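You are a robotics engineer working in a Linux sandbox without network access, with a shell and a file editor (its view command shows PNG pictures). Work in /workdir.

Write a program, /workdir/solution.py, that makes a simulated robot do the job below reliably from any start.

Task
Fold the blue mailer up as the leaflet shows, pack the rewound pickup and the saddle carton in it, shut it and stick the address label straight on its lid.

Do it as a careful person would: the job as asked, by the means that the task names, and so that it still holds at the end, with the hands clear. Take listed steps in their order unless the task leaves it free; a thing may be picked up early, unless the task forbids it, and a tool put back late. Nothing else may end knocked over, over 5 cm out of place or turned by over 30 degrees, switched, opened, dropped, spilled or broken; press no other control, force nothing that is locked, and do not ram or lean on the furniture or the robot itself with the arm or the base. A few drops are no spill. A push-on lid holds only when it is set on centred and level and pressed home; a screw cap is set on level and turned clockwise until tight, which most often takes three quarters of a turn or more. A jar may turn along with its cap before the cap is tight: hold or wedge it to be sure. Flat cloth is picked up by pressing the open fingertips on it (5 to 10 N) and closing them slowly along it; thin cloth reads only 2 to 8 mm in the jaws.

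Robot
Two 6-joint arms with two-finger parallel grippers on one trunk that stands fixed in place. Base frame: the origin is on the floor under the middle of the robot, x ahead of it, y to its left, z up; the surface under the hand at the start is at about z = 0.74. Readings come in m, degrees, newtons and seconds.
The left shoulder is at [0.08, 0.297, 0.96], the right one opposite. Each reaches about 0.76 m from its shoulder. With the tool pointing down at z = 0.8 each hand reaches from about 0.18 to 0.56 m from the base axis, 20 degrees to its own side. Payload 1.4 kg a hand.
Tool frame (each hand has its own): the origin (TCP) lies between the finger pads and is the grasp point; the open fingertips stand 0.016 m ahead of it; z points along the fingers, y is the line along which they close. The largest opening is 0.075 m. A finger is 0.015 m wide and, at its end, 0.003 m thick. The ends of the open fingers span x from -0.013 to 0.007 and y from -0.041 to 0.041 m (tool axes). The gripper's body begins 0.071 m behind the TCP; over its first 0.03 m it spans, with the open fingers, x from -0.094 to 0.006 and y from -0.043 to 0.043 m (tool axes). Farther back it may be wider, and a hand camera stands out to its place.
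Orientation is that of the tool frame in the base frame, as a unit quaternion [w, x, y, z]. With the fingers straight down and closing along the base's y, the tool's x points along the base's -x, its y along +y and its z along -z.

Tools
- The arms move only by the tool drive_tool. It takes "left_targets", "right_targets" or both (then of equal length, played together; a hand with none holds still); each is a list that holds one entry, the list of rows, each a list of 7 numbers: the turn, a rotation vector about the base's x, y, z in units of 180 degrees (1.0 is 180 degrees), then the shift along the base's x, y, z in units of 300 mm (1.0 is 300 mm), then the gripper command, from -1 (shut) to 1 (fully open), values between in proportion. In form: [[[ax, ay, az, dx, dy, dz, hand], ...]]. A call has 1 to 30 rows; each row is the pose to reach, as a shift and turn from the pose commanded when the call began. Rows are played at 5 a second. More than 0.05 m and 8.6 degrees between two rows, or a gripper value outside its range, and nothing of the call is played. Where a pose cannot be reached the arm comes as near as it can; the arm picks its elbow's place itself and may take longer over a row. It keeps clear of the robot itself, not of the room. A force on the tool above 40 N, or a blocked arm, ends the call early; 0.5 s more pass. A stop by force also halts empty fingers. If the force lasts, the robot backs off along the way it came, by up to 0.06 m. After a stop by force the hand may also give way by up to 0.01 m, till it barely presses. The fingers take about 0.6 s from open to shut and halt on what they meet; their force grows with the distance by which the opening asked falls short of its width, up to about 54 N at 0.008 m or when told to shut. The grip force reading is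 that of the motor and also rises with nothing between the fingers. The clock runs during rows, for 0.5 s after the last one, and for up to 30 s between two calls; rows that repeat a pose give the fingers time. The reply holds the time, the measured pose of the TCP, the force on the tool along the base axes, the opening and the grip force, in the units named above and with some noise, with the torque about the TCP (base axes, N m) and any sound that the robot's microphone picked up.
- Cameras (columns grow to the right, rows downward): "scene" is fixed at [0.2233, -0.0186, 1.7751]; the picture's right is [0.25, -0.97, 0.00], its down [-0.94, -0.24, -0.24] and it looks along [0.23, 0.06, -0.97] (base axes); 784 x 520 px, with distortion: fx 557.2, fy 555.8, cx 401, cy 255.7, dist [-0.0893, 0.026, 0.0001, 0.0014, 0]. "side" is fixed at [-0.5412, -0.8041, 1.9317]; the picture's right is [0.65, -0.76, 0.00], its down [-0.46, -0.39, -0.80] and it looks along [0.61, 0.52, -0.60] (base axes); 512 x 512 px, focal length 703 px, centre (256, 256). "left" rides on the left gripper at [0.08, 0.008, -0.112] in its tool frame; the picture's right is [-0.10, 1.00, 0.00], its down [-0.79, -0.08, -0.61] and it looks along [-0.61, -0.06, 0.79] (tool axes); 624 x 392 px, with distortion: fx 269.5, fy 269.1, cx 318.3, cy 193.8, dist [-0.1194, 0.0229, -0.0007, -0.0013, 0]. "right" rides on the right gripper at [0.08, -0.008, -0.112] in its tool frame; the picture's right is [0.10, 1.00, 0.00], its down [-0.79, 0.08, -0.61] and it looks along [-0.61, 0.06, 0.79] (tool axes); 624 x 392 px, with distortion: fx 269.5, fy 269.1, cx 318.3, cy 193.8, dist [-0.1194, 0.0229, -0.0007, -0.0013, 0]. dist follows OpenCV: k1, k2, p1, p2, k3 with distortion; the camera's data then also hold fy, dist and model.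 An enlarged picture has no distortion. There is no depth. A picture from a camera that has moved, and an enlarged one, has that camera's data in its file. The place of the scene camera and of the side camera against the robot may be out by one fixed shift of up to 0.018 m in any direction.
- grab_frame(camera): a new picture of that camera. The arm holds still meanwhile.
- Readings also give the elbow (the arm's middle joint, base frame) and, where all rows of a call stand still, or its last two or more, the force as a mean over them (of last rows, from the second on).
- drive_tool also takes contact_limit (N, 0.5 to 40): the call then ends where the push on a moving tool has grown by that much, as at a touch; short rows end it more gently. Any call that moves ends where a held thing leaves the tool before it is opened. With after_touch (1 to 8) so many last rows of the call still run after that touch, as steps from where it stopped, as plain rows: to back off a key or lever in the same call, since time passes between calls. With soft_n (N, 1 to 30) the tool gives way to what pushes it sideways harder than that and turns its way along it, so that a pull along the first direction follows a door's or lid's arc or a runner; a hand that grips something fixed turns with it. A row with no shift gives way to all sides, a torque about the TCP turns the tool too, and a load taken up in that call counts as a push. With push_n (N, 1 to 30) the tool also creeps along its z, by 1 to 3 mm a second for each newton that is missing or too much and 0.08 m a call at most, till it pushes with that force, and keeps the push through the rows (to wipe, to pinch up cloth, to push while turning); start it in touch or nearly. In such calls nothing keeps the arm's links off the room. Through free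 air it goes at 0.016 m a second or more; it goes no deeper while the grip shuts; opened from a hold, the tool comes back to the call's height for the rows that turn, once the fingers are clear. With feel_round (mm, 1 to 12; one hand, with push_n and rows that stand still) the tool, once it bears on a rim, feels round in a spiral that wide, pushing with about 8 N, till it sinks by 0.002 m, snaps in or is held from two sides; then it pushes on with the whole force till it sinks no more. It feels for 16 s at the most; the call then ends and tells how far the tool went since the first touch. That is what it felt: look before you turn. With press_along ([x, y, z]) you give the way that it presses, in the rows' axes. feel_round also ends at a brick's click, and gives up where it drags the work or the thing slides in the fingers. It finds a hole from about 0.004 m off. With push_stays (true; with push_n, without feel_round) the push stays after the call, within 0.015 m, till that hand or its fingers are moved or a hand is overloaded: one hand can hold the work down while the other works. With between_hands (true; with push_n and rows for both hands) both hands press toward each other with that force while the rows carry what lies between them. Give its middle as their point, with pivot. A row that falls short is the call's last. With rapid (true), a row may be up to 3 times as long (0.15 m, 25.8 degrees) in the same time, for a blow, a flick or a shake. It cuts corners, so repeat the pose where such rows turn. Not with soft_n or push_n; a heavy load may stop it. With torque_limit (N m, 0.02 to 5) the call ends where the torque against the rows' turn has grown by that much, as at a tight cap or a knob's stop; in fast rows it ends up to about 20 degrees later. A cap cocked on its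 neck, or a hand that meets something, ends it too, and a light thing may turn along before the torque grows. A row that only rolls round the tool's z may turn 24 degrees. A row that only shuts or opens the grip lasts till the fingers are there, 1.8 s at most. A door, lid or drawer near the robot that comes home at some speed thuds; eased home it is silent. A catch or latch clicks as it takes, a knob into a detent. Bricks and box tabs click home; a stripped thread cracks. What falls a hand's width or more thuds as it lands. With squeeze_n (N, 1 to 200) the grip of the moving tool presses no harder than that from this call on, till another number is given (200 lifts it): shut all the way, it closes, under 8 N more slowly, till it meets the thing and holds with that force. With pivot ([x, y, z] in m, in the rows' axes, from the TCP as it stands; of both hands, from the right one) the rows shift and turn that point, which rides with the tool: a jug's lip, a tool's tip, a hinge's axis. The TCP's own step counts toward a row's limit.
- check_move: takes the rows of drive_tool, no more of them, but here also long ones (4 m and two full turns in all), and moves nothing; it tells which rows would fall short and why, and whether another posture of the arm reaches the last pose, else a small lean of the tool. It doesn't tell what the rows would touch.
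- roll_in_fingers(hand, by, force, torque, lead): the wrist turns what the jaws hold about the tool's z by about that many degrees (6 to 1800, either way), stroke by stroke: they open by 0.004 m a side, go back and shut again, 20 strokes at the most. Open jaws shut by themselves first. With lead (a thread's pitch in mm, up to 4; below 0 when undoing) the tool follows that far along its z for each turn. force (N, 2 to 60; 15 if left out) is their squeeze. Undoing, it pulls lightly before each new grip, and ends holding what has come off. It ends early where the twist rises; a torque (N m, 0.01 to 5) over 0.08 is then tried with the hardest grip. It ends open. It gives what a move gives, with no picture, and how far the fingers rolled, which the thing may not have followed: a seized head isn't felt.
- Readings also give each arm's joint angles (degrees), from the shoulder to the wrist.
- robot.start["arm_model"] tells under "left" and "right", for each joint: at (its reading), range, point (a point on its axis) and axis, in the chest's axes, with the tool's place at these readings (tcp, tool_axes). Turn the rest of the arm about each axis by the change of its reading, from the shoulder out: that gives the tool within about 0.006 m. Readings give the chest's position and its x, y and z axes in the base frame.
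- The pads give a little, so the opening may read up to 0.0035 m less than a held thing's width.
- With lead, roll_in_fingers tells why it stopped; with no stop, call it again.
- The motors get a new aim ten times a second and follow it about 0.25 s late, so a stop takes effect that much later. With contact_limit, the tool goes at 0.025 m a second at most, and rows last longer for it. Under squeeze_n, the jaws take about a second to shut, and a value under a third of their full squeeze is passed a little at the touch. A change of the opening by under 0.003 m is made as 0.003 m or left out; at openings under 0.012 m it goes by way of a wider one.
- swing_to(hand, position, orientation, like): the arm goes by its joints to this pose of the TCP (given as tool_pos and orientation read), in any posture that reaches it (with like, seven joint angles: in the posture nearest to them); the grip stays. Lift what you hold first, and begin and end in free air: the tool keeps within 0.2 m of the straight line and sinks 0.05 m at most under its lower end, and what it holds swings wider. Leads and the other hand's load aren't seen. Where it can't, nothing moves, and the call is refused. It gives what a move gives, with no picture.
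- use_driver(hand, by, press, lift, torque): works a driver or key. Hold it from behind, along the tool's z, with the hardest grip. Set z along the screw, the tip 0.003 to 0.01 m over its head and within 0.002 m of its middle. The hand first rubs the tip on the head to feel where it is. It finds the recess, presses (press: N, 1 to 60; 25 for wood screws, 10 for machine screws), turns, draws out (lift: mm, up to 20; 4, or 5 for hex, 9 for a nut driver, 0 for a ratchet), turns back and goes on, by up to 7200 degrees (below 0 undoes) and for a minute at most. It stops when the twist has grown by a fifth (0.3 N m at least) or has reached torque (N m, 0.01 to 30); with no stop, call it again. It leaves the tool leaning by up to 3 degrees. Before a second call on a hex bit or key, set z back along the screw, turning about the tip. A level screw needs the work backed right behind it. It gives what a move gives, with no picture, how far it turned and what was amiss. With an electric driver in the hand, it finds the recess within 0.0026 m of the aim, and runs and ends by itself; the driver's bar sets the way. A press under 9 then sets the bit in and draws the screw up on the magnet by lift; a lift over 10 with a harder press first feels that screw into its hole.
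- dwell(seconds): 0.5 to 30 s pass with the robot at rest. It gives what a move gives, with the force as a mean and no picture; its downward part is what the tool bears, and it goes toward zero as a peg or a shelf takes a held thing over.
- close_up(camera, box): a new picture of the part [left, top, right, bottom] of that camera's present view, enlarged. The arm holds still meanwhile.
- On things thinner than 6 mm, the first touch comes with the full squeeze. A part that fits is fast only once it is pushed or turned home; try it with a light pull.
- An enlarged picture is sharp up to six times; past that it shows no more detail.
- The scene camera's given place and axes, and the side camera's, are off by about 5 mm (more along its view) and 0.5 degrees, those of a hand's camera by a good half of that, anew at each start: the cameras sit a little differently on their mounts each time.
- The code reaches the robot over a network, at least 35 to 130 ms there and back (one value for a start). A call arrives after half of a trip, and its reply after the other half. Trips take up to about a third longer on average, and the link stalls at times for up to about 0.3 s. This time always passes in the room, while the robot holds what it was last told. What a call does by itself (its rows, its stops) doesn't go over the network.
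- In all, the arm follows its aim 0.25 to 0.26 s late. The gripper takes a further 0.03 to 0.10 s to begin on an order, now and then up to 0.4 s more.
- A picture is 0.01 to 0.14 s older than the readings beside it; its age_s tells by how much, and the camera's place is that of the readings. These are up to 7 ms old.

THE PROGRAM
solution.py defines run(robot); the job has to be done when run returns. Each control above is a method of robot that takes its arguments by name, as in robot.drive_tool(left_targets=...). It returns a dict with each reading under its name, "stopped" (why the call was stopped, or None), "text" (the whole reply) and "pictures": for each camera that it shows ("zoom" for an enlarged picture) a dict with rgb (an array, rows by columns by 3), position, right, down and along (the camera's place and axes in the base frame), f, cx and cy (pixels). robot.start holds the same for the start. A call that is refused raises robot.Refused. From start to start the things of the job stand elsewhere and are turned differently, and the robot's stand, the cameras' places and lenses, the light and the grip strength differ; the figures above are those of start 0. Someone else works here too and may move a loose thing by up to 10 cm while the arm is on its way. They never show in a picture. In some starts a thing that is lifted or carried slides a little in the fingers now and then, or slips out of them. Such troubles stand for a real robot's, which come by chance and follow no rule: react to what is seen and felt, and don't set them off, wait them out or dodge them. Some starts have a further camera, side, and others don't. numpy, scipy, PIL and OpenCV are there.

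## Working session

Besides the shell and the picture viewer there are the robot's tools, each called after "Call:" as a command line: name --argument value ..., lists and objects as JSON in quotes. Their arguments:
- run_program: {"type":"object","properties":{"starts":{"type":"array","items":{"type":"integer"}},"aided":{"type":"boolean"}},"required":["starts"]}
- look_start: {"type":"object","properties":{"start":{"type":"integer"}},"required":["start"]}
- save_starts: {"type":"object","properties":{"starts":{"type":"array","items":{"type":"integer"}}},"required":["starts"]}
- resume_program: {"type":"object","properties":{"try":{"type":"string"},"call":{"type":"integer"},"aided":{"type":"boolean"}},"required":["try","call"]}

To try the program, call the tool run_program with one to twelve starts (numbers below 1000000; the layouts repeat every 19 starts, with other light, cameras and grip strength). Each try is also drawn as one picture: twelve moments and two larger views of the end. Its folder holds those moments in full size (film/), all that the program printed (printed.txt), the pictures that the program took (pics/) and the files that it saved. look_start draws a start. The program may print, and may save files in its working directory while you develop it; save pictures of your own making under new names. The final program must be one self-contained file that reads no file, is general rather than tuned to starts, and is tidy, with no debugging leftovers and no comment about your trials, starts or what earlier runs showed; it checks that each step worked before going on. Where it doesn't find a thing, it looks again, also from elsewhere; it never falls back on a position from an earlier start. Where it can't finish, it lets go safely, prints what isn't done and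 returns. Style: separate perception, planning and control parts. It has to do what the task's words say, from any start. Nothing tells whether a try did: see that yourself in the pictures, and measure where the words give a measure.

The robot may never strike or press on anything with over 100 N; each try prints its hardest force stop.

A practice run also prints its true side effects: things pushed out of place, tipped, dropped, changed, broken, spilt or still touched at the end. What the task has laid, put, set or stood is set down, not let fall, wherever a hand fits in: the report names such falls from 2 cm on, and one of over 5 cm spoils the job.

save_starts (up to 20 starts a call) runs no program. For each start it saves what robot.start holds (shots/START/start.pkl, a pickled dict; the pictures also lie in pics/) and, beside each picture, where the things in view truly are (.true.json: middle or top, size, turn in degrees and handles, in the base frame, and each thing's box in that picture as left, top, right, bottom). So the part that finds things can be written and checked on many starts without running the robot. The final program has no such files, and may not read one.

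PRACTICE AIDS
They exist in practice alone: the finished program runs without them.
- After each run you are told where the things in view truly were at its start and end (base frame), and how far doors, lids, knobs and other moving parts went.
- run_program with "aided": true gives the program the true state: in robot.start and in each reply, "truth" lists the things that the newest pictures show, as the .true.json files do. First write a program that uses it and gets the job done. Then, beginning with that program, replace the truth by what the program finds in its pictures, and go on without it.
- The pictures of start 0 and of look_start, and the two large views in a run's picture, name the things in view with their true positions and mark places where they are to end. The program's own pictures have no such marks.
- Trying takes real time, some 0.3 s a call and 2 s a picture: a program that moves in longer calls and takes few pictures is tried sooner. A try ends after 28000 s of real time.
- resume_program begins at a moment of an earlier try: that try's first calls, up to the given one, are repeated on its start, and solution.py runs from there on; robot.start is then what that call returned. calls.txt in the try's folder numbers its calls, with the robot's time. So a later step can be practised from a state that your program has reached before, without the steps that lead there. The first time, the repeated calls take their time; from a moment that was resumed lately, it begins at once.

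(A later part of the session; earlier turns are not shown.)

```bash
cd /workdir; ls; ls src dev; wc -l src/*.py dev/*.py
```

```text
__pycache__
dev
pics
runs
shots
solution.py
src
start0
dev:
a1.py
a2.py
a3.py
a4.py
a5.py
blank.png
cal.py
cal9.pkl
e1.py
e10.py
e11.py
e12.py
e13.py
e14.py
e15.py
e2.py
e3.py
e4.py
e5.py
e6.py
e7.py
e8.py
e9.py
fake.py
geom0.py
harness.py
layouts.pkl
leaf1.png
leaf2.png
lib0.py
lib1.py
lib2.py
lib3.py
mk.sh
mont.py
out.sh
sc0.png
sc1.png
sc2.png
sc3.png
sc4.png
t1.py
v.png

src:
10_geometry.py
20_things.py
30_arm.py
40_perception.py
50_planning.py
55_strokes.py
60_control.py
   93 src/10_geometry.py
  130 src/20_things.py
  136 src/30_arm.py
  227 src/40_perception.py
  167 src/50_planning.py
  140 src/55_strokes.py
  103 src/60_control.py
   23 dev/a1.py
   17 dev/a2.py
   14 dev/a3.py
   27 dev/a4.py
   52 dev/a5.py
   77 dev/cal.py
   18 dev/e1.py
   28 dev/e10.py
   25 dev/e11.py
   22 dev/e12.py
   22 dev/e13.py
   12 dev/e14.py
   11 dev/e15.py
   24 dev/e2.py
   26 dev/e3.py
   23 dev/e4.py
    3 dev/e5.py
   27 dev/e6.py
   27 dev/e7.py
   26 dev/e8.py
   20 dev/e9.py
   20 dev/fake.py
   23 dev/geom0.py
   57 dev/harness.py
   91 dev/lib0.py
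   43 dev/lib1.py
   47 dev/lib2.py
   27 dev/lib3.py
   13 dev/mont.py
   17 dev/t1.py
 1858 total
```

```bash
cd /workdir; cat src/10_geometry.py src/20_things.py src/30_arm.py
```

```text
"""Fold a roll-end mailer, pack two things in it, shut it and label it.

Lengths are in millimetres, joint angles in radians and all other angles in degrees.
The mailer's own frame has X to the right, Y from the front wall to the lid and Z up.
"""
import itertools

import cv2
import numpy as np
from scipy.optimize import least_squares
from scipy.sparse.csgraph import dijkstra
from scipy.spatial.transform import Rotation

X, Y, Z = np.eye(3)
HANDS = ("left", "right")
SIDE = {"left": -1, "right": 1}


class Trouble(Exception):
    """A step cannot be done or did not work."""


# ======================================================================================
# Geometry
# ======================================================================================

def sin(degrees):
    return np.sin(np.radians(degrees))


def cos(degrees):
    return np.cos(np.radians(degrees))


def unit(v):
    v = np.asarray(v, float)
    return v / np.linalg.norm(v, axis=-1, keepdims=True)


def turn(axis, degrees):
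    return cv2.Rodrigues(unit(axis) * np.radians(degrees))[0]


def pose(position=(0, 0, 0), axes=np.eye(3)):
    position, axes = np.asarray(position, float), np.asarray(axes, float)
    frame = np.zeros(np.broadcast_shapes(position.shape[:-1], axes.shape[:-2]) + (4, 4))
    frame[..., :3, :3], frame[..., :3, 3], frame[..., 3, 3] = axes, position, 1
    return frame


def small_motion(x):
    """The pose for a shift x[:3] and a rotation vector x[3:6] in degrees."""
    return pose(x[:3], cv2.Rodrigues(np.radians(np.array(x[3:6], float)))[0])


def flat_pose(x, y, yaw, z):
    return pose((x, y, z), turn(Z, yaw))


def yaw_of(frame):
    return np.degrees(np.arctan2(frame[1, 0], frame[0, 0]))


def wrap(angle, period=360):
    return (angle + period / 2) % period - period / 2


def apply(frame, points):
    return np.asarray(points, float) @ frame[:3, :3].T + frame[:3, 3]


def inverse(frame):
    return np.linalg.inv(frame)


def turn_between(a, b):
    """The rotation vector, in degrees, that takes the axes of pose a to those of pose b."""
    return np.degrees(Rotation.from_matrix(b[..., :3, :3] @ np.swapaxes(a[..., :3, :3], -1, -2)).as_rotvec())


def blend(a, b, share):
    axes = cv2.Rodrigues(np.radians(turn_between(a, b)) * share)[0] @ a[:3, :3]
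    return pose(a[:3, 3] * (1 - share) + b[:3, 3] * share, axes)


def arc(centre, radius, first, last, count):
    return [(centre[0] + radius * cos(a), centre[1] + radius * sin(a)) for a in np.linspace(first, last, count)]


def rectangle(x0, x1, y0, y1):
    return [(x0, y0), (x1, y0), (x1, y1), (x0, y1)]


# ======================================================================================
# Models of the things
# ======================================================================================

TABLE = 740.0
CARD = 2.6
HALF_WIDTH, HALF_DEPTH, WALL = 83.3, 51.5, 58.0
FULL_FOLD = 141.0


class Panel:
    """A flat piece of the blank: its outline there, and the crease that joins it to its parent."""

    def __init__(self, parent, hinge, outward, outline):
        self.parent = parent
        self.hinge = np.array([*hinge, CARD / 2])
        self.outward = np.array([*outward, 0.0])
        self.axis = np.cross(self.outward, Z)
        self.outline = np.array(outline, float)
        if cv2.contourArea(self.outline.astype(np.float32), oriented=True) < 0:
            self.outline = self.outline[::-1]
        hull = cv2.convexHull(self.outline.astype(np.float32))[:, 0].astype(float)
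        along = unit(np.roll(hull, -1, 0) - hull)
        self.normals = np.c_[along[:, 1], -along[:, 0]]
        self.limits = (self.normals * hull).sum(1)
        on_crease = np.abs((self.outline - hinge) @ outward) < 1
        self.stiffness = 0.021 * np.ptp(self.outline[on_crease] @ self.axis[:2]) if parent else 0.0


def cut_panels():
    def mirrored(half):
        return half + [(-x, y) for x, y in half[::-1] if x > 0.01]

    panels = {
        "base": Panel(None, (0, 0), (0, 1), rectangle(-HALF_WIDTH, HALF_WIDTH, -HALF_DEPTH, HALF_DEPTH)),
        "front": Panel("base", (0, -HALF_DEPTH), (0, -1),
                       mirrored(arc((0, -109.6), 11, 90, 0, 5) + [(80, -109.6), (80, -HALF_DEPTH)])),
        "back": Panel("base", (0, HALF_DEPTH), (0, 1), rectangle(-80, 80, HALF_DEPTH, 109.4)),
        "lid": Panel("back", (0, 109.4), (0, 1), rectangle(-72.5, 72.5, 109.4, 209.4)),
        "tuck": Panel("lid", (0, 209.4), (0, 1), mirrored([(67.3, 209.4)] + arc((46.3, 240.3), 21, 0, 90, 5))),
    }
    ear = [(80, 55), (123.5, 55), (127.5, 59), (127.5, 92), (102, 106), (80, 107.3)]
    wing = [(72.5, 112.5), (79, 113.5), (86, 116.5), (94.5, 122.3), (103, 130.5), (113, 143.5), (121, 155),
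            (121, 185.5), (72.5, 202.5)]
    for name, s in SIDE.items():
        def add(part, parent, hinge_x, outline):
            panels[f"{name} {part}"] = Panel(parent, (s * hinge_x, 0), (s, 0), [(s * x, y) for x, y in outline])
        add("front ear", "front", 80, [(x, -y) for x, y in ear])
        add("back ear", "back", 80, ear)
        add("outer", "base", HALF_WIDTH, rectangle(HALF_WIDTH, 141.3, -52.9, 52.9))
        add("top", f"{name} outer", 141.3, rectangle(141.3, 148.1, -48.7, 48.7))
        add("inner", f"{name} top", 148.1, [(148.1, -48.4), (204.3, -45.8), (204.3, 45.8), (148.1, 48.4)])
        add("wing", "lid", 72, wing)
    return panels


PANELS = cut_panels()
CREASES = [name for name in PANELS if name != "base"]


class Mailer:
    """The mailer's place on the table and the angle of each crease."""

    def __init__(self, frame, angles=None):
        self.frame = frame
        self.angles = dict.fromkeys(CREASES, 0.0) | (angles or {})
        self.frames = None

    def folded(self, angles):
        return Mailer(self.frame, self.angles | angles)

    def moved(self, frame):
        return Mailer(frame, self.angles)

    def panel_frames(self):
        """For each panel, the pose that takes its points from the flat blank to the room."""
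        if self.frames is None:
            self.frames = {"base": self.frame}
            for name in CREASES:
                panel = PANELS[name]
                axes = turn(panel.axis, self.angles[name])
                self.frames[name] = self.frames[panel.parent] @ pose(panel.hinge - axes @ panel.hinge, axes)
        return self.frames

    def point(self, x, y, z=0.0):
        return apply(self.frame, (x, y, z))

    def top(self):
        frames = self.panel_frames()
        return max((panel.outline @ frames[name][2, :2]).max() + frames[name][2, 3] for name, panel in PANELS.items()) + CARD

    def direction(self, x, y, z=0.0):
        return self.frame[:3, :3] @ (x, y, z)

    def torque(self, name, angle):
        """What it takes, in N mm, to bend a crease from where it rests to this angle."""
        return PANELS[name].stiffness * np.clip(angle - self.angles[name] + 3, 0, angle / 2 + 6)

    def sprung_back(self, angles, held=False):
        """The mailer after creases were bent to these angles and let go: they keep about half."""
        share = 0.58 if held else 0.52
        return self.folded({name: max(self.angles[name], share * angle - 3) for name, angle in angles.items()})

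    def distances(self, points, names=PANELS, within=np.inf):
        """How far each point is from the nearest of these panels; exact up to the given distance."""
        frames = self.panel_frames()
        nearest = np.full(len(points), np.inf, points.dtype)
        for name in names:
            panel, frame = PANELS[name], frames[name].astype(points.dtype)
            above = np.abs(points @ frame[:3, 2] - frame[:3, 3] @ frame[:3, 2] - CARD / 2) - CARD / 2
            near = np.flatnonzero(above < within)
            flat = frame[:3, :2].T @ (points[near] - frame[:3, 3]).T
            beside = (panel.normals.astype(points.dtype) @ flat - panel.limits.astype(points.dtype)[:, None]).max(0)
            nearest[near] = np.minimum(nearest[near], np.hypot(np.maximum(beside, 0), np.maximum(above[near], 0)))
        return nearest


class Block:
    """A box-shaped thing or obstacle; the frame's origin is its middle."""

    def __init__(self, frame, size):
        self.frame, self.size = frame, np.array(size, float)
        self.top = frame[2, 3] + np.abs(frame[2, :3]) @ self.size / 2

    def distances(self, points):
        frame = self.frame.astype(points.dtype)
        beyond = np.abs(frame[:3, :3].T @ (points - frame[:3, 3]).T) - self.size.astype(points.dtype)[:, None] / 2
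        return np.sqrt((np.maximum(beyond, 0) ** 2).sum(0)) + np.minimum(beyond.max(0), 0)


# ======================================================================================
# Model of the arms
# ======================================================================================

FINGER_TIP = 16.0
FULL_OPENING = 75.0
SHOULDER_OUT, UPPER_ARM, FOREARM, WRIST, HAND_LENGTH, HAND_OFFSET = 20.0, 264.0, 252.24, 74.0, 166.3, 44.0
FOREARM_BEND = np.radians(13.76)
REAL_JOINTS = [0, 1, 3, 4, 5, 6]
JOINT_STIFFNESS = np.array([78e3, 78e3, 78e3, 11e3, 11e3, 11e3])
DOWN = np.diag([-1.0, 1.0, -1.0])
TIP_IN_TOOL = pose((0, 0, FINGER_TIP))
PLATFORM = Block(pose((0, 0, 868)), (330, 900, 50))


def spin(axis, angles):
    """Rotation matrices about the x, y or z axis (0, 1 or 2) for an array of angles in radians."""
    i, j = (axis + 1) % 3, (axis + 2) % 3
    matrix = np.zeros(np.shape(angles) + (3, 3))
    matrix[..., axis, axis] = 1
    matrix[..., i, i] = matrix[..., j, j] = np.cos(angles)
    matrix[..., j, i], matrix[..., i, j] = np.sin(angles), -np.sin(angles)
    return matrix


def finger_balls():
    """Spheres (x, y, z, radius) that fill both shut fingers, in the frame between the fingertips."""
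    balls = []
    for back, thick, heel in ((1.5, 3, -5.5), (6, 3.6, -9), (12, 4.2, -14), (19, 5, -20), (27, 6.5, -27),
                              (36, 11, -33), (47, 15, -42), (60, 20, -56), (74, 22, -82)):
        for x in np.linspace(heel, 7 - thick / 2, max(2, int((7 - heel) / max(thick, 7)) + 1)):
            balls += [(x, s * (0.045 * back + thick / 2), -back, thick / 2) for s in (-1, 1)]
    return balls


FINGER_BALLS = finger_balls()
HAND_BALLS = np.array(FINGER_BALLS
                      + [(x, y, -104, 15) for x in np.linspace(-81, -7, 4) for y in np.linspace(-30, 30, 4)]
                      + [(-44, 0, -z, 32) for z in (135, 160, 181)] + [(-84, 0, -130, 14)]
                      + [(x, 0, -139, 8) for x in (0, 20, 40, 60)] + [(87, 0, -138, 22)])
SPREAD = np.sign(HAND_BALLS[:, 1]) * (np.arange(len(HAND_BALLS)) < len(FINGER_BALLS)) / 2
LINKS = ((40, 5), (38, 7), (34, 3), (39, 2), (30, 2))
BALL_RADII = np.concatenate([HAND_BALLS[:, 3]] + [np.full(count, radius) for radius, count in LINKS]).astype(np.float32)
BALL_BACK = np.r_[-HAND_BALLS[:, 2], np.full(len(BALL_RADII) - len(HAND_BALLS), 200)].astype(np.float32)


class Arm:
    """Kinematics of one arm. Poses are those of the point between the fingertips."""

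    def __init__(self, name, model, chest):
        self.name = name
        self.mirror = -SIDE[name]
        points = 1000 * (np.array(model["point"]) + chest)
        self.root = np.array([points[0, 0], points[0, 1], points[1, 2]])
        self.limits = np.radians(np.array(model["range"])[REAL_JOINTS])
        self.zero_error = np.zeros(6)

    def skeleton(self, q):
        """Shoulder, elbow, wrist and hand joints, the wrist's axes and the fingertips' pose."""
        heading = spin(2, -self.mirror * q[..., 0])
        upper = q[..., 1]
        fore = upper + q[..., 2] - FOREARM_BEND
        pitch = upper + q[..., 2] + q[..., 3]
        shoulder = self.root + SHOULDER_OUT * heading[..., 0]
        elbow = shoulder + UPPER_ARM * (heading @ spin(1, upper))[..., 2]
        wrist = elbow + FOREARM * (heading @ spin(1, fore))[..., 2]
        wrist_axes = heading @ spin(1, pitch - np.pi)
        hand = wrist - WRIST * wrist_axes[..., 2]
        axes = wrist_axes @ spin(0, self.mirror * (q[..., 4] - np.pi / 2)) @ spin(2, self.mirror * q[..., 5]) @ DOWN
        tip = pose(hand + axes @ (HAND_OFFSET, 0, HAND_LENGTH + FINGER_TIP), axes)
        return shoulder, elbow, wrist, hand, wrist_axes, tip

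    def forward(self, q):
        return self.skeleton(q)[-1]

    def solve(self, tip):
        """Joint angles for poses of the fingertips, and how many degrees they stay within the limits."""
        axes = tip[..., :3, :3]
        hand = tip[..., :3, 3] - axes @ (HAND_OFFSET, 0, HAND_LENGTH + FINGER_TIP) - self.root
        heading = np.arctan2(hand[..., 1], hand[..., 0])
        local = spin(2, -heading) @ axes @ DOWN
        tilt = np.arctan2(local[..., 0, 2], local[..., 2, 2])
        yaw = np.arcsin(np.clip(-local[..., 1, 2], -1, 1))
        roll = np.arctan2(local[..., 1, 0], local[..., 1, 1])
        out = np.hypot(hand[..., 0], hand[..., 1]) - SHOULDER_OUT + WRIST * np.sin(tilt)
        up = hand[..., 2] + WRIST * np.cos(tilt)
        stretch = (out ** 2 + up ** 2 - UPPER_ARM ** 2 - FOREARM ** 2) / (2 * UPPER_ARM * FOREARM)
        bend = np.arccos(np.clip(stretch, -1, 1))
        upper = np.arctan2(out, up) - np.arctan2(FOREARM * np.sin(bend), UPPER_ARM + FOREARM * np.cos(bend))
        elbow = bend + FOREARM_BEND
        q = np.stack([-self.mirror * heading, upper, elbow, tilt + np.pi - upper - elbow,
                      self.mirror * yaw + np.pi / 2, self.mirror * roll], -1)
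        slack = np.degrees(np.minimum(q - self.limits[:, 0], self.limits[:, 1] - q).min(-1))
        slack = np.minimum(slack, np.degrees(np.minimum(bend, np.pi / 2 - np.abs(yaw))) - 12)
        return q, np.where(stretch < 1, slack, -90)

    def sag(self, q):
        """How far each joint gives under the arm's weight beyond what its motor reads."""
        shoulder, elbow, wrist, hand, axes, tip = self.skeleton(q)
        gripper = tip[..., :3, 3] + tip[..., :3, :3] @ (-42, 0, -116)
        loads = [((shoulder + elbow) / 2, 1.4), ((elbow + wrist) / 2, 1.0), ((wrist + hand) / 2, 0.45),
                 (hand, 0.4), (gripper, 0.7)]

        def moment(joint, axis, carried):
            return sum((np.cross(at - joint, -0.00981 * mass * Z) * axis).sum(-1) for at, mass in carried)

        give = np.zeros(q.shape)
        give[..., 1] = 0.07 * moment(shoulder, axes[..., 1], loads)
        give[..., 3] = 0.6 * moment(wrist, axes[..., 1], loads[2:])
        give[..., 4] = 0.35 * moment(hand, self.mirror * axes[..., 0], loads[4:])
        return np.radians(give)

    def true_joints(self, motor):
        return motor + self.zero_error + self.sag(motor)

    def motor_joints(self, q):
        return q - self.zero_error - self.sag(q)

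    def lead(self, q, force):
        """How far the motors must aim beyond these angles for the fingertips to press with a force."""
        moves = self.forward(q + 1e-4 * np.eye(6))[:, :3, 3] - self.forward(q)[:3, 3]
        return moves @ force / 1e-4 / JOINT_STIFFNESS

    def balls(self, q, opening):
        """Centres of the spheres (BALL_RADII) that fill the fingers, the hand and the arm."""
        shoulder, elbow, wrist, hand, axes, tip = self.skeleton(q)
        local = HAND_BALLS[:, :3] + np.multiply.outer(opening, SPREAD)[..., None] * Y
        centres = [tip[..., None, :3, 3] + local @ np.swapaxes(tip[..., :3, :3], -1, -2)]
        ahead = axes[..., 0]
        hump = elbow + 58 * np.cross(unit(wrist - elbow), axes[..., 1])
        ends = ((shoulder, elbow), (hump, wrist), (wrist, hand), (hand + 40 * ahead, hand + 68 * ahead),
                (wrist + 30 * ahead, wrist + 60 * ahead))
        for (a, b), (_, count) in zip(ends, LINKS):
            share = np.linspace(0, 1, count)[:, None]
            centres.append(a[..., None, :] * (1 - share) + b[..., None, :] * share)
        return np.concatenate(centres, -2).astype(np.float32)
```

```bash
cd /workdir; cat src/40_perception.py src/50_planning.py
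```

```text
# ======================================================================================
# Perception: pictures, the flat blank, calibration
# ======================================================================================

class View:
    """A picture with the camera that took it."""

    def __init__(self, picture):
        self.rgb = np.asarray(picture["rgb"])
        left, _, right = np.linalg.svd(np.c_[picture["right"], picture["down"], picture["along"]])
        self.given = pose(1000 * np.asarray(picture["position"]), left @ right)
        self.frame = self.given
        self.focal = np.array([picture["f"], picture.get("fy", picture["f"])], float)
        self.centre = np.array([picture["cx"], picture["cy"]], float) - 0.5
        self.dist = np.array(picture.get("dist", np.zeros(5)), float)
        self.size = np.array(self.rgb.shape[1::-1])
        self.hand = self.motor = None
        self.smooth = cv2.GaussianBlur(self.rgb.astype(np.float32), (0, 0), 0.8) + 6
        self.blue = (self.smooth[..., 2] - self.smooth[..., 0]) / (self.smooth[..., 2] + self.smooth[..., 0])

    def project(self, points, frame=None):
        """Pixels of points in the room; those far outside the lens's field come out off the picture."""
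        frame = self.frame if frame is None else frame
        local = (np.asarray(points, float) - frame[:3, 3]) @ frame[:3, :3]
        depth = np.maximum(local[..., 2], 1.0)
        x, y = local[..., 0] / depth, local[..., 1] / depth
        r2 = np.minimum(x * x + y * y, 3.2)
        k1, k2, p1, p2, k3 = self.dist
        radial = 1 + k1 * r2 + k2 * r2 ** 2 + k3 * r2 ** 3
        near = r2 < 3.2
        bent = np.stack([x * radial + near * (2 * p1 * x * y + p2 * (r2 + 2 * x * x)),
                         y * radial + near * (p1 * (r2 + 2 * y * y) + 2 * p2 * x * y)], -1)
        return bent * self.focal + self.centre

    def rays(self, pixels):
        matrix = np.array([[self.focal[0], 0, self.centre[0]], [0, self.focal[1], self.centre[1]], [0, 0, 1]])
        stop = (cv2.TERM_CRITERIA_COUNT, 20, 0)
        flat = cv2.undistortPointsIter(np.asarray(pixels, float).reshape(-1, 1, 2), matrix, self.dist, None, None, stop)
        return unit(np.c_[flat[:, 0], np.ones(len(flat))] @ self.frame[:3, :3].T)

    def on_level(self, pixels, height):
        rays = self.rays(pixels)
        return self.frame[:3, 3] + rays * ((height - self.frame[2, 3]) / rays[:, 2:])

    def shows(self, points, margin=0):
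        pixels = self.project(points)
        return ((pixels >= margin) & (pixels < self.size - margin)).all(-1)

    def top_view(self, image, plane, reach, step):
        """The image laid onto a plane: rows along its Y, columns along its X, from -reach to reach."""
        line = np.arange(-reach, reach + 0.1 * step, step)
        grid = np.stack([*np.meshgrid(line, line), np.zeros((len(line),) * 2)], -1)
        return sample(image, self.project(apply(plane, grid)))


def sample(image, pixels):
    pixels = np.clip(pixels, -9, 9999).astype(np.float32)
    return cv2.remap(image, pixels[..., 0], pixels[..., 1], cv2.INTER_LINEAR,
                     borderMode=cv2.BORDER_CONSTANT, borderValue=(np.nan,) * 4)


def outline_marks(step):
    """Points along the panels' edges: (panel, point in the flat blank, outward direction, is it a cut edge)."""
    marks = []
    flat = Mailer(np.eye(4))
    for name, panel in PANELS.items():
        for a, b in zip(panel.outline, np.roll(panel.outline, -1, 0)):
            length = np.linalg.norm(b - a)
            if length < 6:
                continue
            along = (b - a) / length
            outward = np.array([along[1], -along[0], 0])
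            count = max(1, int((length - 4) / step))
            for s in 2 + (np.arange(count) + 0.5) * (length - 4) / count:
                point = np.array([*(a + along * s), CARD / 2])
                marks.append((name, point, outward, flat.distances(point[None] + 4 * outward)[0] > 2))
    return marks


BLANK_EDGE = np.array([(point, outward) for _, point, outward, cut in outline_marks(5) if cut])


def search_blank(view, near, reach, yaws):
    """The pose of the flat blank that best covers the blue in a picture, and the share it explains."""
    step, half = 3.0, 282
    plane = pose((near[0], near[1], TABLE + CARD))
    blue = np.nan_to_num(view.top_view(view.blue, plane, reach + half, step))
    evidence = (blue > 0.2).astype(np.float32) - (blue < -0.15)
    best = (-np.inf, None)
    for yaw in yaws:
        stencil = np.zeros((int(2 * half / step) + 1,) * 2, np.float32)
        for panel in PANELS.values():
            corners = (panel.outline @ turn(Z, yaw)[:2, :2].T + half) / step
            cv2.fillPoly(stencil, [np.round(corners * 16).astype(np.int32)], 1.0, shift=4)
        rim = cv2.dilate(stencil, np.ones((9, 9))) - stencil
        _, score, _, (column, row) = cv2.minMaxLoc(cv2.matchTemplate(evidence, stencil - rim, cv2.TM_CCORR))
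        score /= (stencil + rim).sum()
        if score > best[0]:
            best = (score, flat_pose(near[0] + column * step - reach, near[1] + row * step - reach, yaw, TABLE))
    return best[1], best[0]


def edge_normals(view, points, outward, along, frame=None):
    """Pixels of edge points and the directions across the edge in the picture."""
    pixels = view.project(points, frame)
    tangent = unit(view.project(points + along, frame) - pixels + 1e-9)
    normals = np.stack([tangent[:, 1], -tangent[:, 0]], -1)
    flip = ((view.project(points + outward, frame) - pixels) * normals).sum(-1) < 0
    return pixels, np.where(flip[:, None], -normals, normals)


def blank_edges(view, blank, frame, reach):
    """Where the flat blank's edges show in a picture: their points on the blank, pixels and normals."""
    local, outward = BLANK_EDGE[:, 0].copy(), BLANK_EDGE[:, 1] @ blank[:3, :3].T
    facing = ((frame[:3, 3] - apply(blank, local)) * outward).sum(-1) > 0
    local[:, 2] = np.where(facing, 0, CARD)
    pixels, normals = edge_normals(view, apply(blank, local), outward, np.cross(outward, Z), frame)
    steps = np.arange(-reach - 3, reach + 3.1, 0.5)
    blue = sample(view.blue, pixels[:, None] + normals[:, None] * steps[:, None])
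    fall = np.where((blue[:, :-12] > 0.12) & (blue[:, 12:] < -0.12), blue[:, 4:-8] - blue[:, 8:-4], 0)
    window = np.clip(fall.argmax(1)[:, None] + np.arange(-3, 4), 0, fall.shape[1] - 1)
    weights = np.take_along_axis(fall, window, 1) ** 2 + 1e-9
    found = pixels + normals * ((steps[6:-6][window] * weights).sum(1) / weights.sum(1))[:, None]
    seen = fall.max(1) > 0.1
    return local[seen], found[seen], normals[seen]


def edge_errors(view, edges, blank, frame):
    local, found, normals = edges
    return ((view.project(apply(blank, local), frame) - found) * normals).sum(-1)


def fit_camera(view, blank, frame):
    """Move a camera until the blank's outline matches its picture; gives the pose and the edges."""
    scale = np.array([20, 20, 20, 4, 4, 4.0])
    about_blank = pose(blank[:3, 3])
    x = np.zeros(6)

    def moved(x):
        return about_blank @ small_motion(x) @ inverse(about_blank) @ frame

    for reach in (24, 14, 8, 4, 3):
        edges = blank_edges(view, blank, moved(x), reach)
        x = least_squares(lambda x: np.r_[edge_errors(view, edges, blank, moved(x)), x / scale], x,
                          loss="soft_l1", f_scale=max(0.5, reach / 10), x_scale=scale).x
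    good = np.abs(edge_errors(view, edges, blank, moved(x))) < 1.5
    return moved(x), tuple(part[good] for part in edges)


def read_blank(view, near, reach, yaws):
    """Find the flat blank in a picture: its pose as that camera has it, and its edges; or None."""
    rough, score = search_blank(view, near, reach, yaws)
    if score < 0.15:
        return None
    frame, edges = fit_camera(view, rough, view.frame)
    if len(edges[0]) < 45:
        return None
    seen = view.frame @ inverse(frame) @ rough
    return flat_pose(seen[0, 3], seen[1, 3], yaw_of(seen), TABLE), edges


def open_fingertips(view):
    """The apexes of the open fingers in their hand's picture: (point in the hand's frame, pixel) of those seen."""
    found = []
    for side in (-1, 1):
        apex = np.array([5.6, side * 39.7, 0])
        top, inside = view.project([apex, (3, side * 43, -25)], view.mount)
        offsets = np.stack(np.meshgrid(np.arange(-20, 20, 0.25), np.arange(-20, 45, 0.25)), -1)
        patch = sample(view.smooth, top + offsets)
        column, row = np.clip(4 * (inside - top + 20), 6, (153, 253)).astype(int)
        finger = np.median(patch[row - 6:row + 6, column - 6:column + 6], (0, 1))
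        behind = np.median(patch[:25], (0, 1)) - finger
        if np.linalg.norm(behind) < 40 or patch[:25].std((0, 1)).max() > 12:
            continue
        labels = cv2.connectedComponents(((patch - finger) @ behind < 0.5 * behind @ behind).astype(np.uint8))[1]
        rows, columns = np.nonzero(labels == labels[row, column])
        if labels[row, column] and rows.min() > 25:
            found.append((apex, top + np.array([columns[rows < rows.min() + 6].mean(), rows.min()]) / 4 - 20))
    return found


class Calibration:
    """What the readings and the cameras' data are off by, found from pictures of the flat blank."""

    def __init__(self, arms):
        self.arms = arms
        self.mounts = {camera: np.zeros(6) for camera in (*HANDS, "scene")}
        self.sightings = []
        self.fingertips = {hand: [] for hand in HANDS}

    def camera_frame(self, view, zero_error=None, mount=None):
        if view.hand is None:
            mount = self.mounts["scene"] if mount is None else mount
            return view.given @ small_motion(mount)
        arm = self.arms[view.hand]
        zero_error = arm.zero_error if zero_error is None else zero_error
        mount = self.mounts[view.hand] if mount is None else mount
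        return arm.forward(view.motor + zero_error + view.sag) @ view.mount @ small_motion(mount)

    def solve(self, blank):
        """Fit the joints' zero errors, the cameras' mounts and the blank's pose; gives that pose."""
        spread = np.r_[[1.5] * 12, ([2.5] * 3 + [0.3] * 3) * 2, [11] * 3, [0.5] * 3, 30, 30, 5]

        def unpack(x):
            zero = {"left": np.radians(x[:6]), "right": np.radians(x[6:12]), None: None}
            mounts = {"left": x[12:18], "right": x[18:24], None: x[24:30]}
            return zero, mounts, blank @ flat_pose(*x[30:], 0)

        def errors(x):
            zero, mounts, frame = unpack(x)
            parts = [x / spread]
            for view, edges in self.sightings:
                camera = self.camera_frame(view, zero[view.hand], mounts[view.hand])
                parts.append(edge_errors(view, edges, frame, camera) * 3 / np.sqrt(len(edges[0])))
            for hand in HANDS:
                for view, point, pixel in self.fingertips[hand]:
                    camera = view.mount @ small_motion(mounts[hand])
                    parts.append(view.project(point, camera) - pixel)
            return np.concatenate(parts)

        zero, mounts, frame = unpack(least_squares(errors, np.zeros(33), x_scale=spread, loss="soft_l1", max_nfev=20).x)
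        for hand in HANDS:
            self.arms[hand].zero_error, self.mounts[hand] = zero[hand], mounts[hand]
        self.mounts["scene"] = mounts[None]
        return frame


# ======================================================================================
# Planning: clearances, the hand's attitude along a stroke, routes through free air
# ======================================================================================

CLEAR = np.minimum(2 + 0.08 * BALL_BACK, 11)
CLEAR_IN_TOUCH = np.where(BALL_BACK < 10, -99, np.minimum(0.07 * BALL_BACK - 2, 6))
CLEAR_OF_ROBOT = 14.0
AMPLE = 25.0


class Stop:
    """A station of a stroke: the poses that may serve, and what the hand does and meets there."""

    def __init__(self, poses, mailer, opening=0.0, force=(0, 0, 0), touch=(), ignore=(), cost=0.0, speed=50.0):
        self.poses = np.reshape(poses, (-1, 4, 4))
        self.cost = cost + np.zeros(len(self.poses))
        self.mailer, self.touch, self.ignore = mailer, touch, ignore
        self.opening, self.force, self.speed = opening, np.array(force, float), speed
        self.pose = self.poses[0]


class Room:
    """What the arms have to keep clear of, besides the mailer and each other."""

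    def __init__(self):
        self.blocks = {}

    def slack(self, balls, mailer, touch=(), ignore=(), others=None):
        """For each posture, how much more room its spheres have than they need (AMPLE at most)."""
        points = balls.reshape(-1, 3)
        radii, clear, in_touch = (np.tile(a, len(balls)) for a in (BALL_RADII, CLEAR, CLEAR_IN_TOUCH))
        lowest = points[:, 2] - radii - clear
        slack = np.minimum(points[:, 2] - radii - TABLE - (in_touch if "table" in touch else clear), AMPLE)

        def limit(top, distances, needed):
            low = np.flatnonzero(lowest < top + AMPLE)
            slack[low] = np.minimum(slack[low], distances(points[low], radii[low]) - radii[low] - needed[low])

        limit(PLATFORM.top, lambda at, _: PLATFORM.distances(at), np.maximum(clear, CLEAR_OF_ROBOT))
        for name, block in self.blocks.items():
            if name not in ignore:
                limit(block.top, lambda at, _: block.distances(at), in_touch if name in touch else clear)
        for touched, needed in ((True, in_touch), (False, clear)):
            names = [name for name in PANELS if (name in touch) == touched and name not in ignore]
            limit(mailer.top(), lambda at, r: mailer.distances(at, names, r + AMPLE + 11), needed)
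        slack = slack.reshape(len(balls), -1).min(1)
        if others is not None:
            free = np.flatnonzero(slack > -4)
            slack[free] = np.minimum(slack[free], gaps(balls[free], others) - CLEAR_OF_ROBOT)
        return slack


def gaps(balls, others):
    """The least distance between each posture's spheres and those of the other arm's postures."""
    coarse = (BALL_BACK > 30) | (np.arange(len(BALL_BACK)) % 6 == 0)
    mine, radii = balls[:, coarse] - others[0, 0], BALL_RADII[coarse]
    least = np.full(len(balls), np.inf)
    for other in others[:, coarse] - others[0, 0]:
        low, high = (other - radii[:, None]).min(0), (other + radii[:, None]).max(0)
        near = (np.maximum(low - mine, mine - high).max(-1) < radii + CLEAR_OF_ROBOT + AMPLE)
        points = mine[near]
        squares = (points ** 2).sum(1) + (other ** 2).sum(1)[:, None] - 2 * other @ points.T
        distances = np.full(near.shape, np.inf, np.float32)
        distances[near] = (np.sqrt(np.maximum(squares, 0)) - radii[:, None]).min(0, initial=np.inf)
        least = np.minimum(least, (distances - radii).min(1))
    return least


def rate(arm, room, stop, chosen, others):
    """The cost of some of a stop's poses: its own, and more near joint limits and obstacles."""
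    q, joint_slack = arm.solve(stop.poses[chosen])
    cost = stop.cost[chosen] + np.where(joint_slack < 4, np.inf, np.maximum(16 - joint_slack, 0) ** 2 / 60)
    open_ = np.flatnonzero(np.isfinite(cost))
    if len(open_):
        slack = room.slack(arm.balls(q[open_], stop.opening), stop.mailer, stop.touch, stop.ignore, others)
        cost[open_] += np.where(slack < -3, np.inf, np.maximum(10 - slack, 0) ** 2 / 60 + np.maximum(-slack, 0) * 2)
    return cost


def plan_stroke(arm, room, stops, others=None):
    """Choose a pose at each stop so that the hand keeps clear and turns little; gives the cost."""
    trail, total, before = [], None, None
    for stop in stops:
        axes = stop.poses[:, :3, :3].reshape(-1, 9).astype(np.float32)
        if before is None:
            best, came = np.zeros(len(axes)), np.zeros(len(axes), int)
        else:
            squares = np.maximum(3 - axes @ before.T, 0) * 3283
            through = np.where(squares < 33 ** 2, squares / 500 + np.sqrt(squares) / 40, np.inf) + total
            best, came = through.min(1), through.argmin(1)
        chosen = np.flatnonzero(np.isfinite(best + stop.cost))
        cost = best[chosen] + rate(arm, room, stop, chosen, others)
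        keep = np.argsort(cost)[:min(np.isfinite(cost).sum(), 700)]
        if not len(keep):
            return np.inf
        chosen, total = chosen[keep], cost[keep].astype(np.float32)
        trail.append((chosen, came[chosen]))
        before = axes[chosen]
    place = 0
    for stop, (chosen, came) in zip(stops[::-1], trail[::-1]):
        stop.pose, place = stop.poses[chosen[place]], came[place]
    return float(total[0]) / len(stops)


def plan_route(arm, room, mailer, start, goal, others):
    """A way through free air between two (pose, opening) pairs, as stops; slow where it is narrow."""
    def state(tip, opening):
        return np.r_[arm.solve(tip)[0], opening]

    def slack(states):
        return room.slack(arm.balls(states[:, :6], states[:, 6]), mailer, others=others)

    def places(states):
        return arm.forward(states[:, :6])[:, :3, 3]

    def leg(a, b):
        states = a + (b - a) * np.linspace(0, 1, int(np.linalg.norm((b - a) * weights) / 7) + 2)[:, None]
        from_ends = np.linalg.norm(places(states)[:, None] - places(ends), axis=-1)
        needed = np.minimum((np.minimum(end_slack, 6) - 1.5 + 0.15 * from_ends).min(1), 6)
        room_left = slack(states)
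        return (states, room_left) if (room_left >= needed).all() else None

    weights = np.array([380, 380, 330, 240, 190, 110, 0.6])
    ends = np.array([state(*start), state(*goal)])
    end_slack = slack(ends)
    random = np.random.default_rng(0)
    nodes = list(ends)
    for (tip, opening), away in itertools.product((start, goal), (20, 50, 100, 170)):
        for way in (-tip[:3, 2], Z, unit(Z - tip[:3, 2]), unit(Z + arm.mirror * Y), unit(Z - X)):
            nodes.append(state(pose(tip[:3, 3] + away * way, tip[:3, :3]), opening))
    spots = random.uniform((250, 60, 880), (480, 400, 1060), (60, 3)) * (1, arm.mirror, 1)
    nodes += [state(natural_pose(arm, spot, *random.normal(0, (20, 20, 50))), goal[1]) for spot in spots]
    nodes = np.array(nodes)
    usable = (arm.solve(arm.forward(nodes[:, :6]))[1] > 3) & (slack(nodes) > 1)
    nodes = nodes[usable | (np.arange(len(nodes)) < 2)]
    lengths = np.linalg.norm((nodes[:, None] - nodes) * weights, axis=-1) + 25
    legs = {}
    for _ in range(400):
        before = dijkstra(lengths, indices=1, return_predecessors=True)[1]
        if before[0] < 0:
            break
        way = [0]
        for _ in nodes:
            way += [before[way[-1]]] * int(way[-1] != 1)
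        for pair in zip(way, way[1:]):
            if pair not in legs:
                legs[pair] = leg(*nodes[list(pair)])
            if legs[pair] is None:
                lengths[pair] = lengths[pair[::-1]] = 0
                break
        else:
            stops = []
            for states, room_left in (legs[pair] for pair in zip(way, way[1:])):
                speeds = np.clip(50 + 9 * np.array([room_left[max(i - 5, 0):i + 6].min() for i in range(len(states))]), 45, 260)
                speeds[-2:] = np.minimum(speeds[-2:], 60)
                stops += [Stop(tip, mailer, opening, speed=speed)
                          for tip, opening, speed in zip(arm.forward(states[:, :6]), states[:, 6], speeds)][1:]
            return stops
    raise Trouble(f"no free way for the {arm.name} arm")


def natural_pose(arm, position, pitch=0.0, sideways=0.0, roll=0.0):
    """Fingers down in the arm's own plane, then pitched outward, swung sideways and rolled."""
    heading = np.degrees(np.arctan2(*(np.asarray(position)[:2] - arm.root[:2])[::-1]))
    return pose(position, turn(Z, heading) @ turn(Y, -pitch) @ turn(X, sideways) @ turn(Z, roll) @ DOWN)
```

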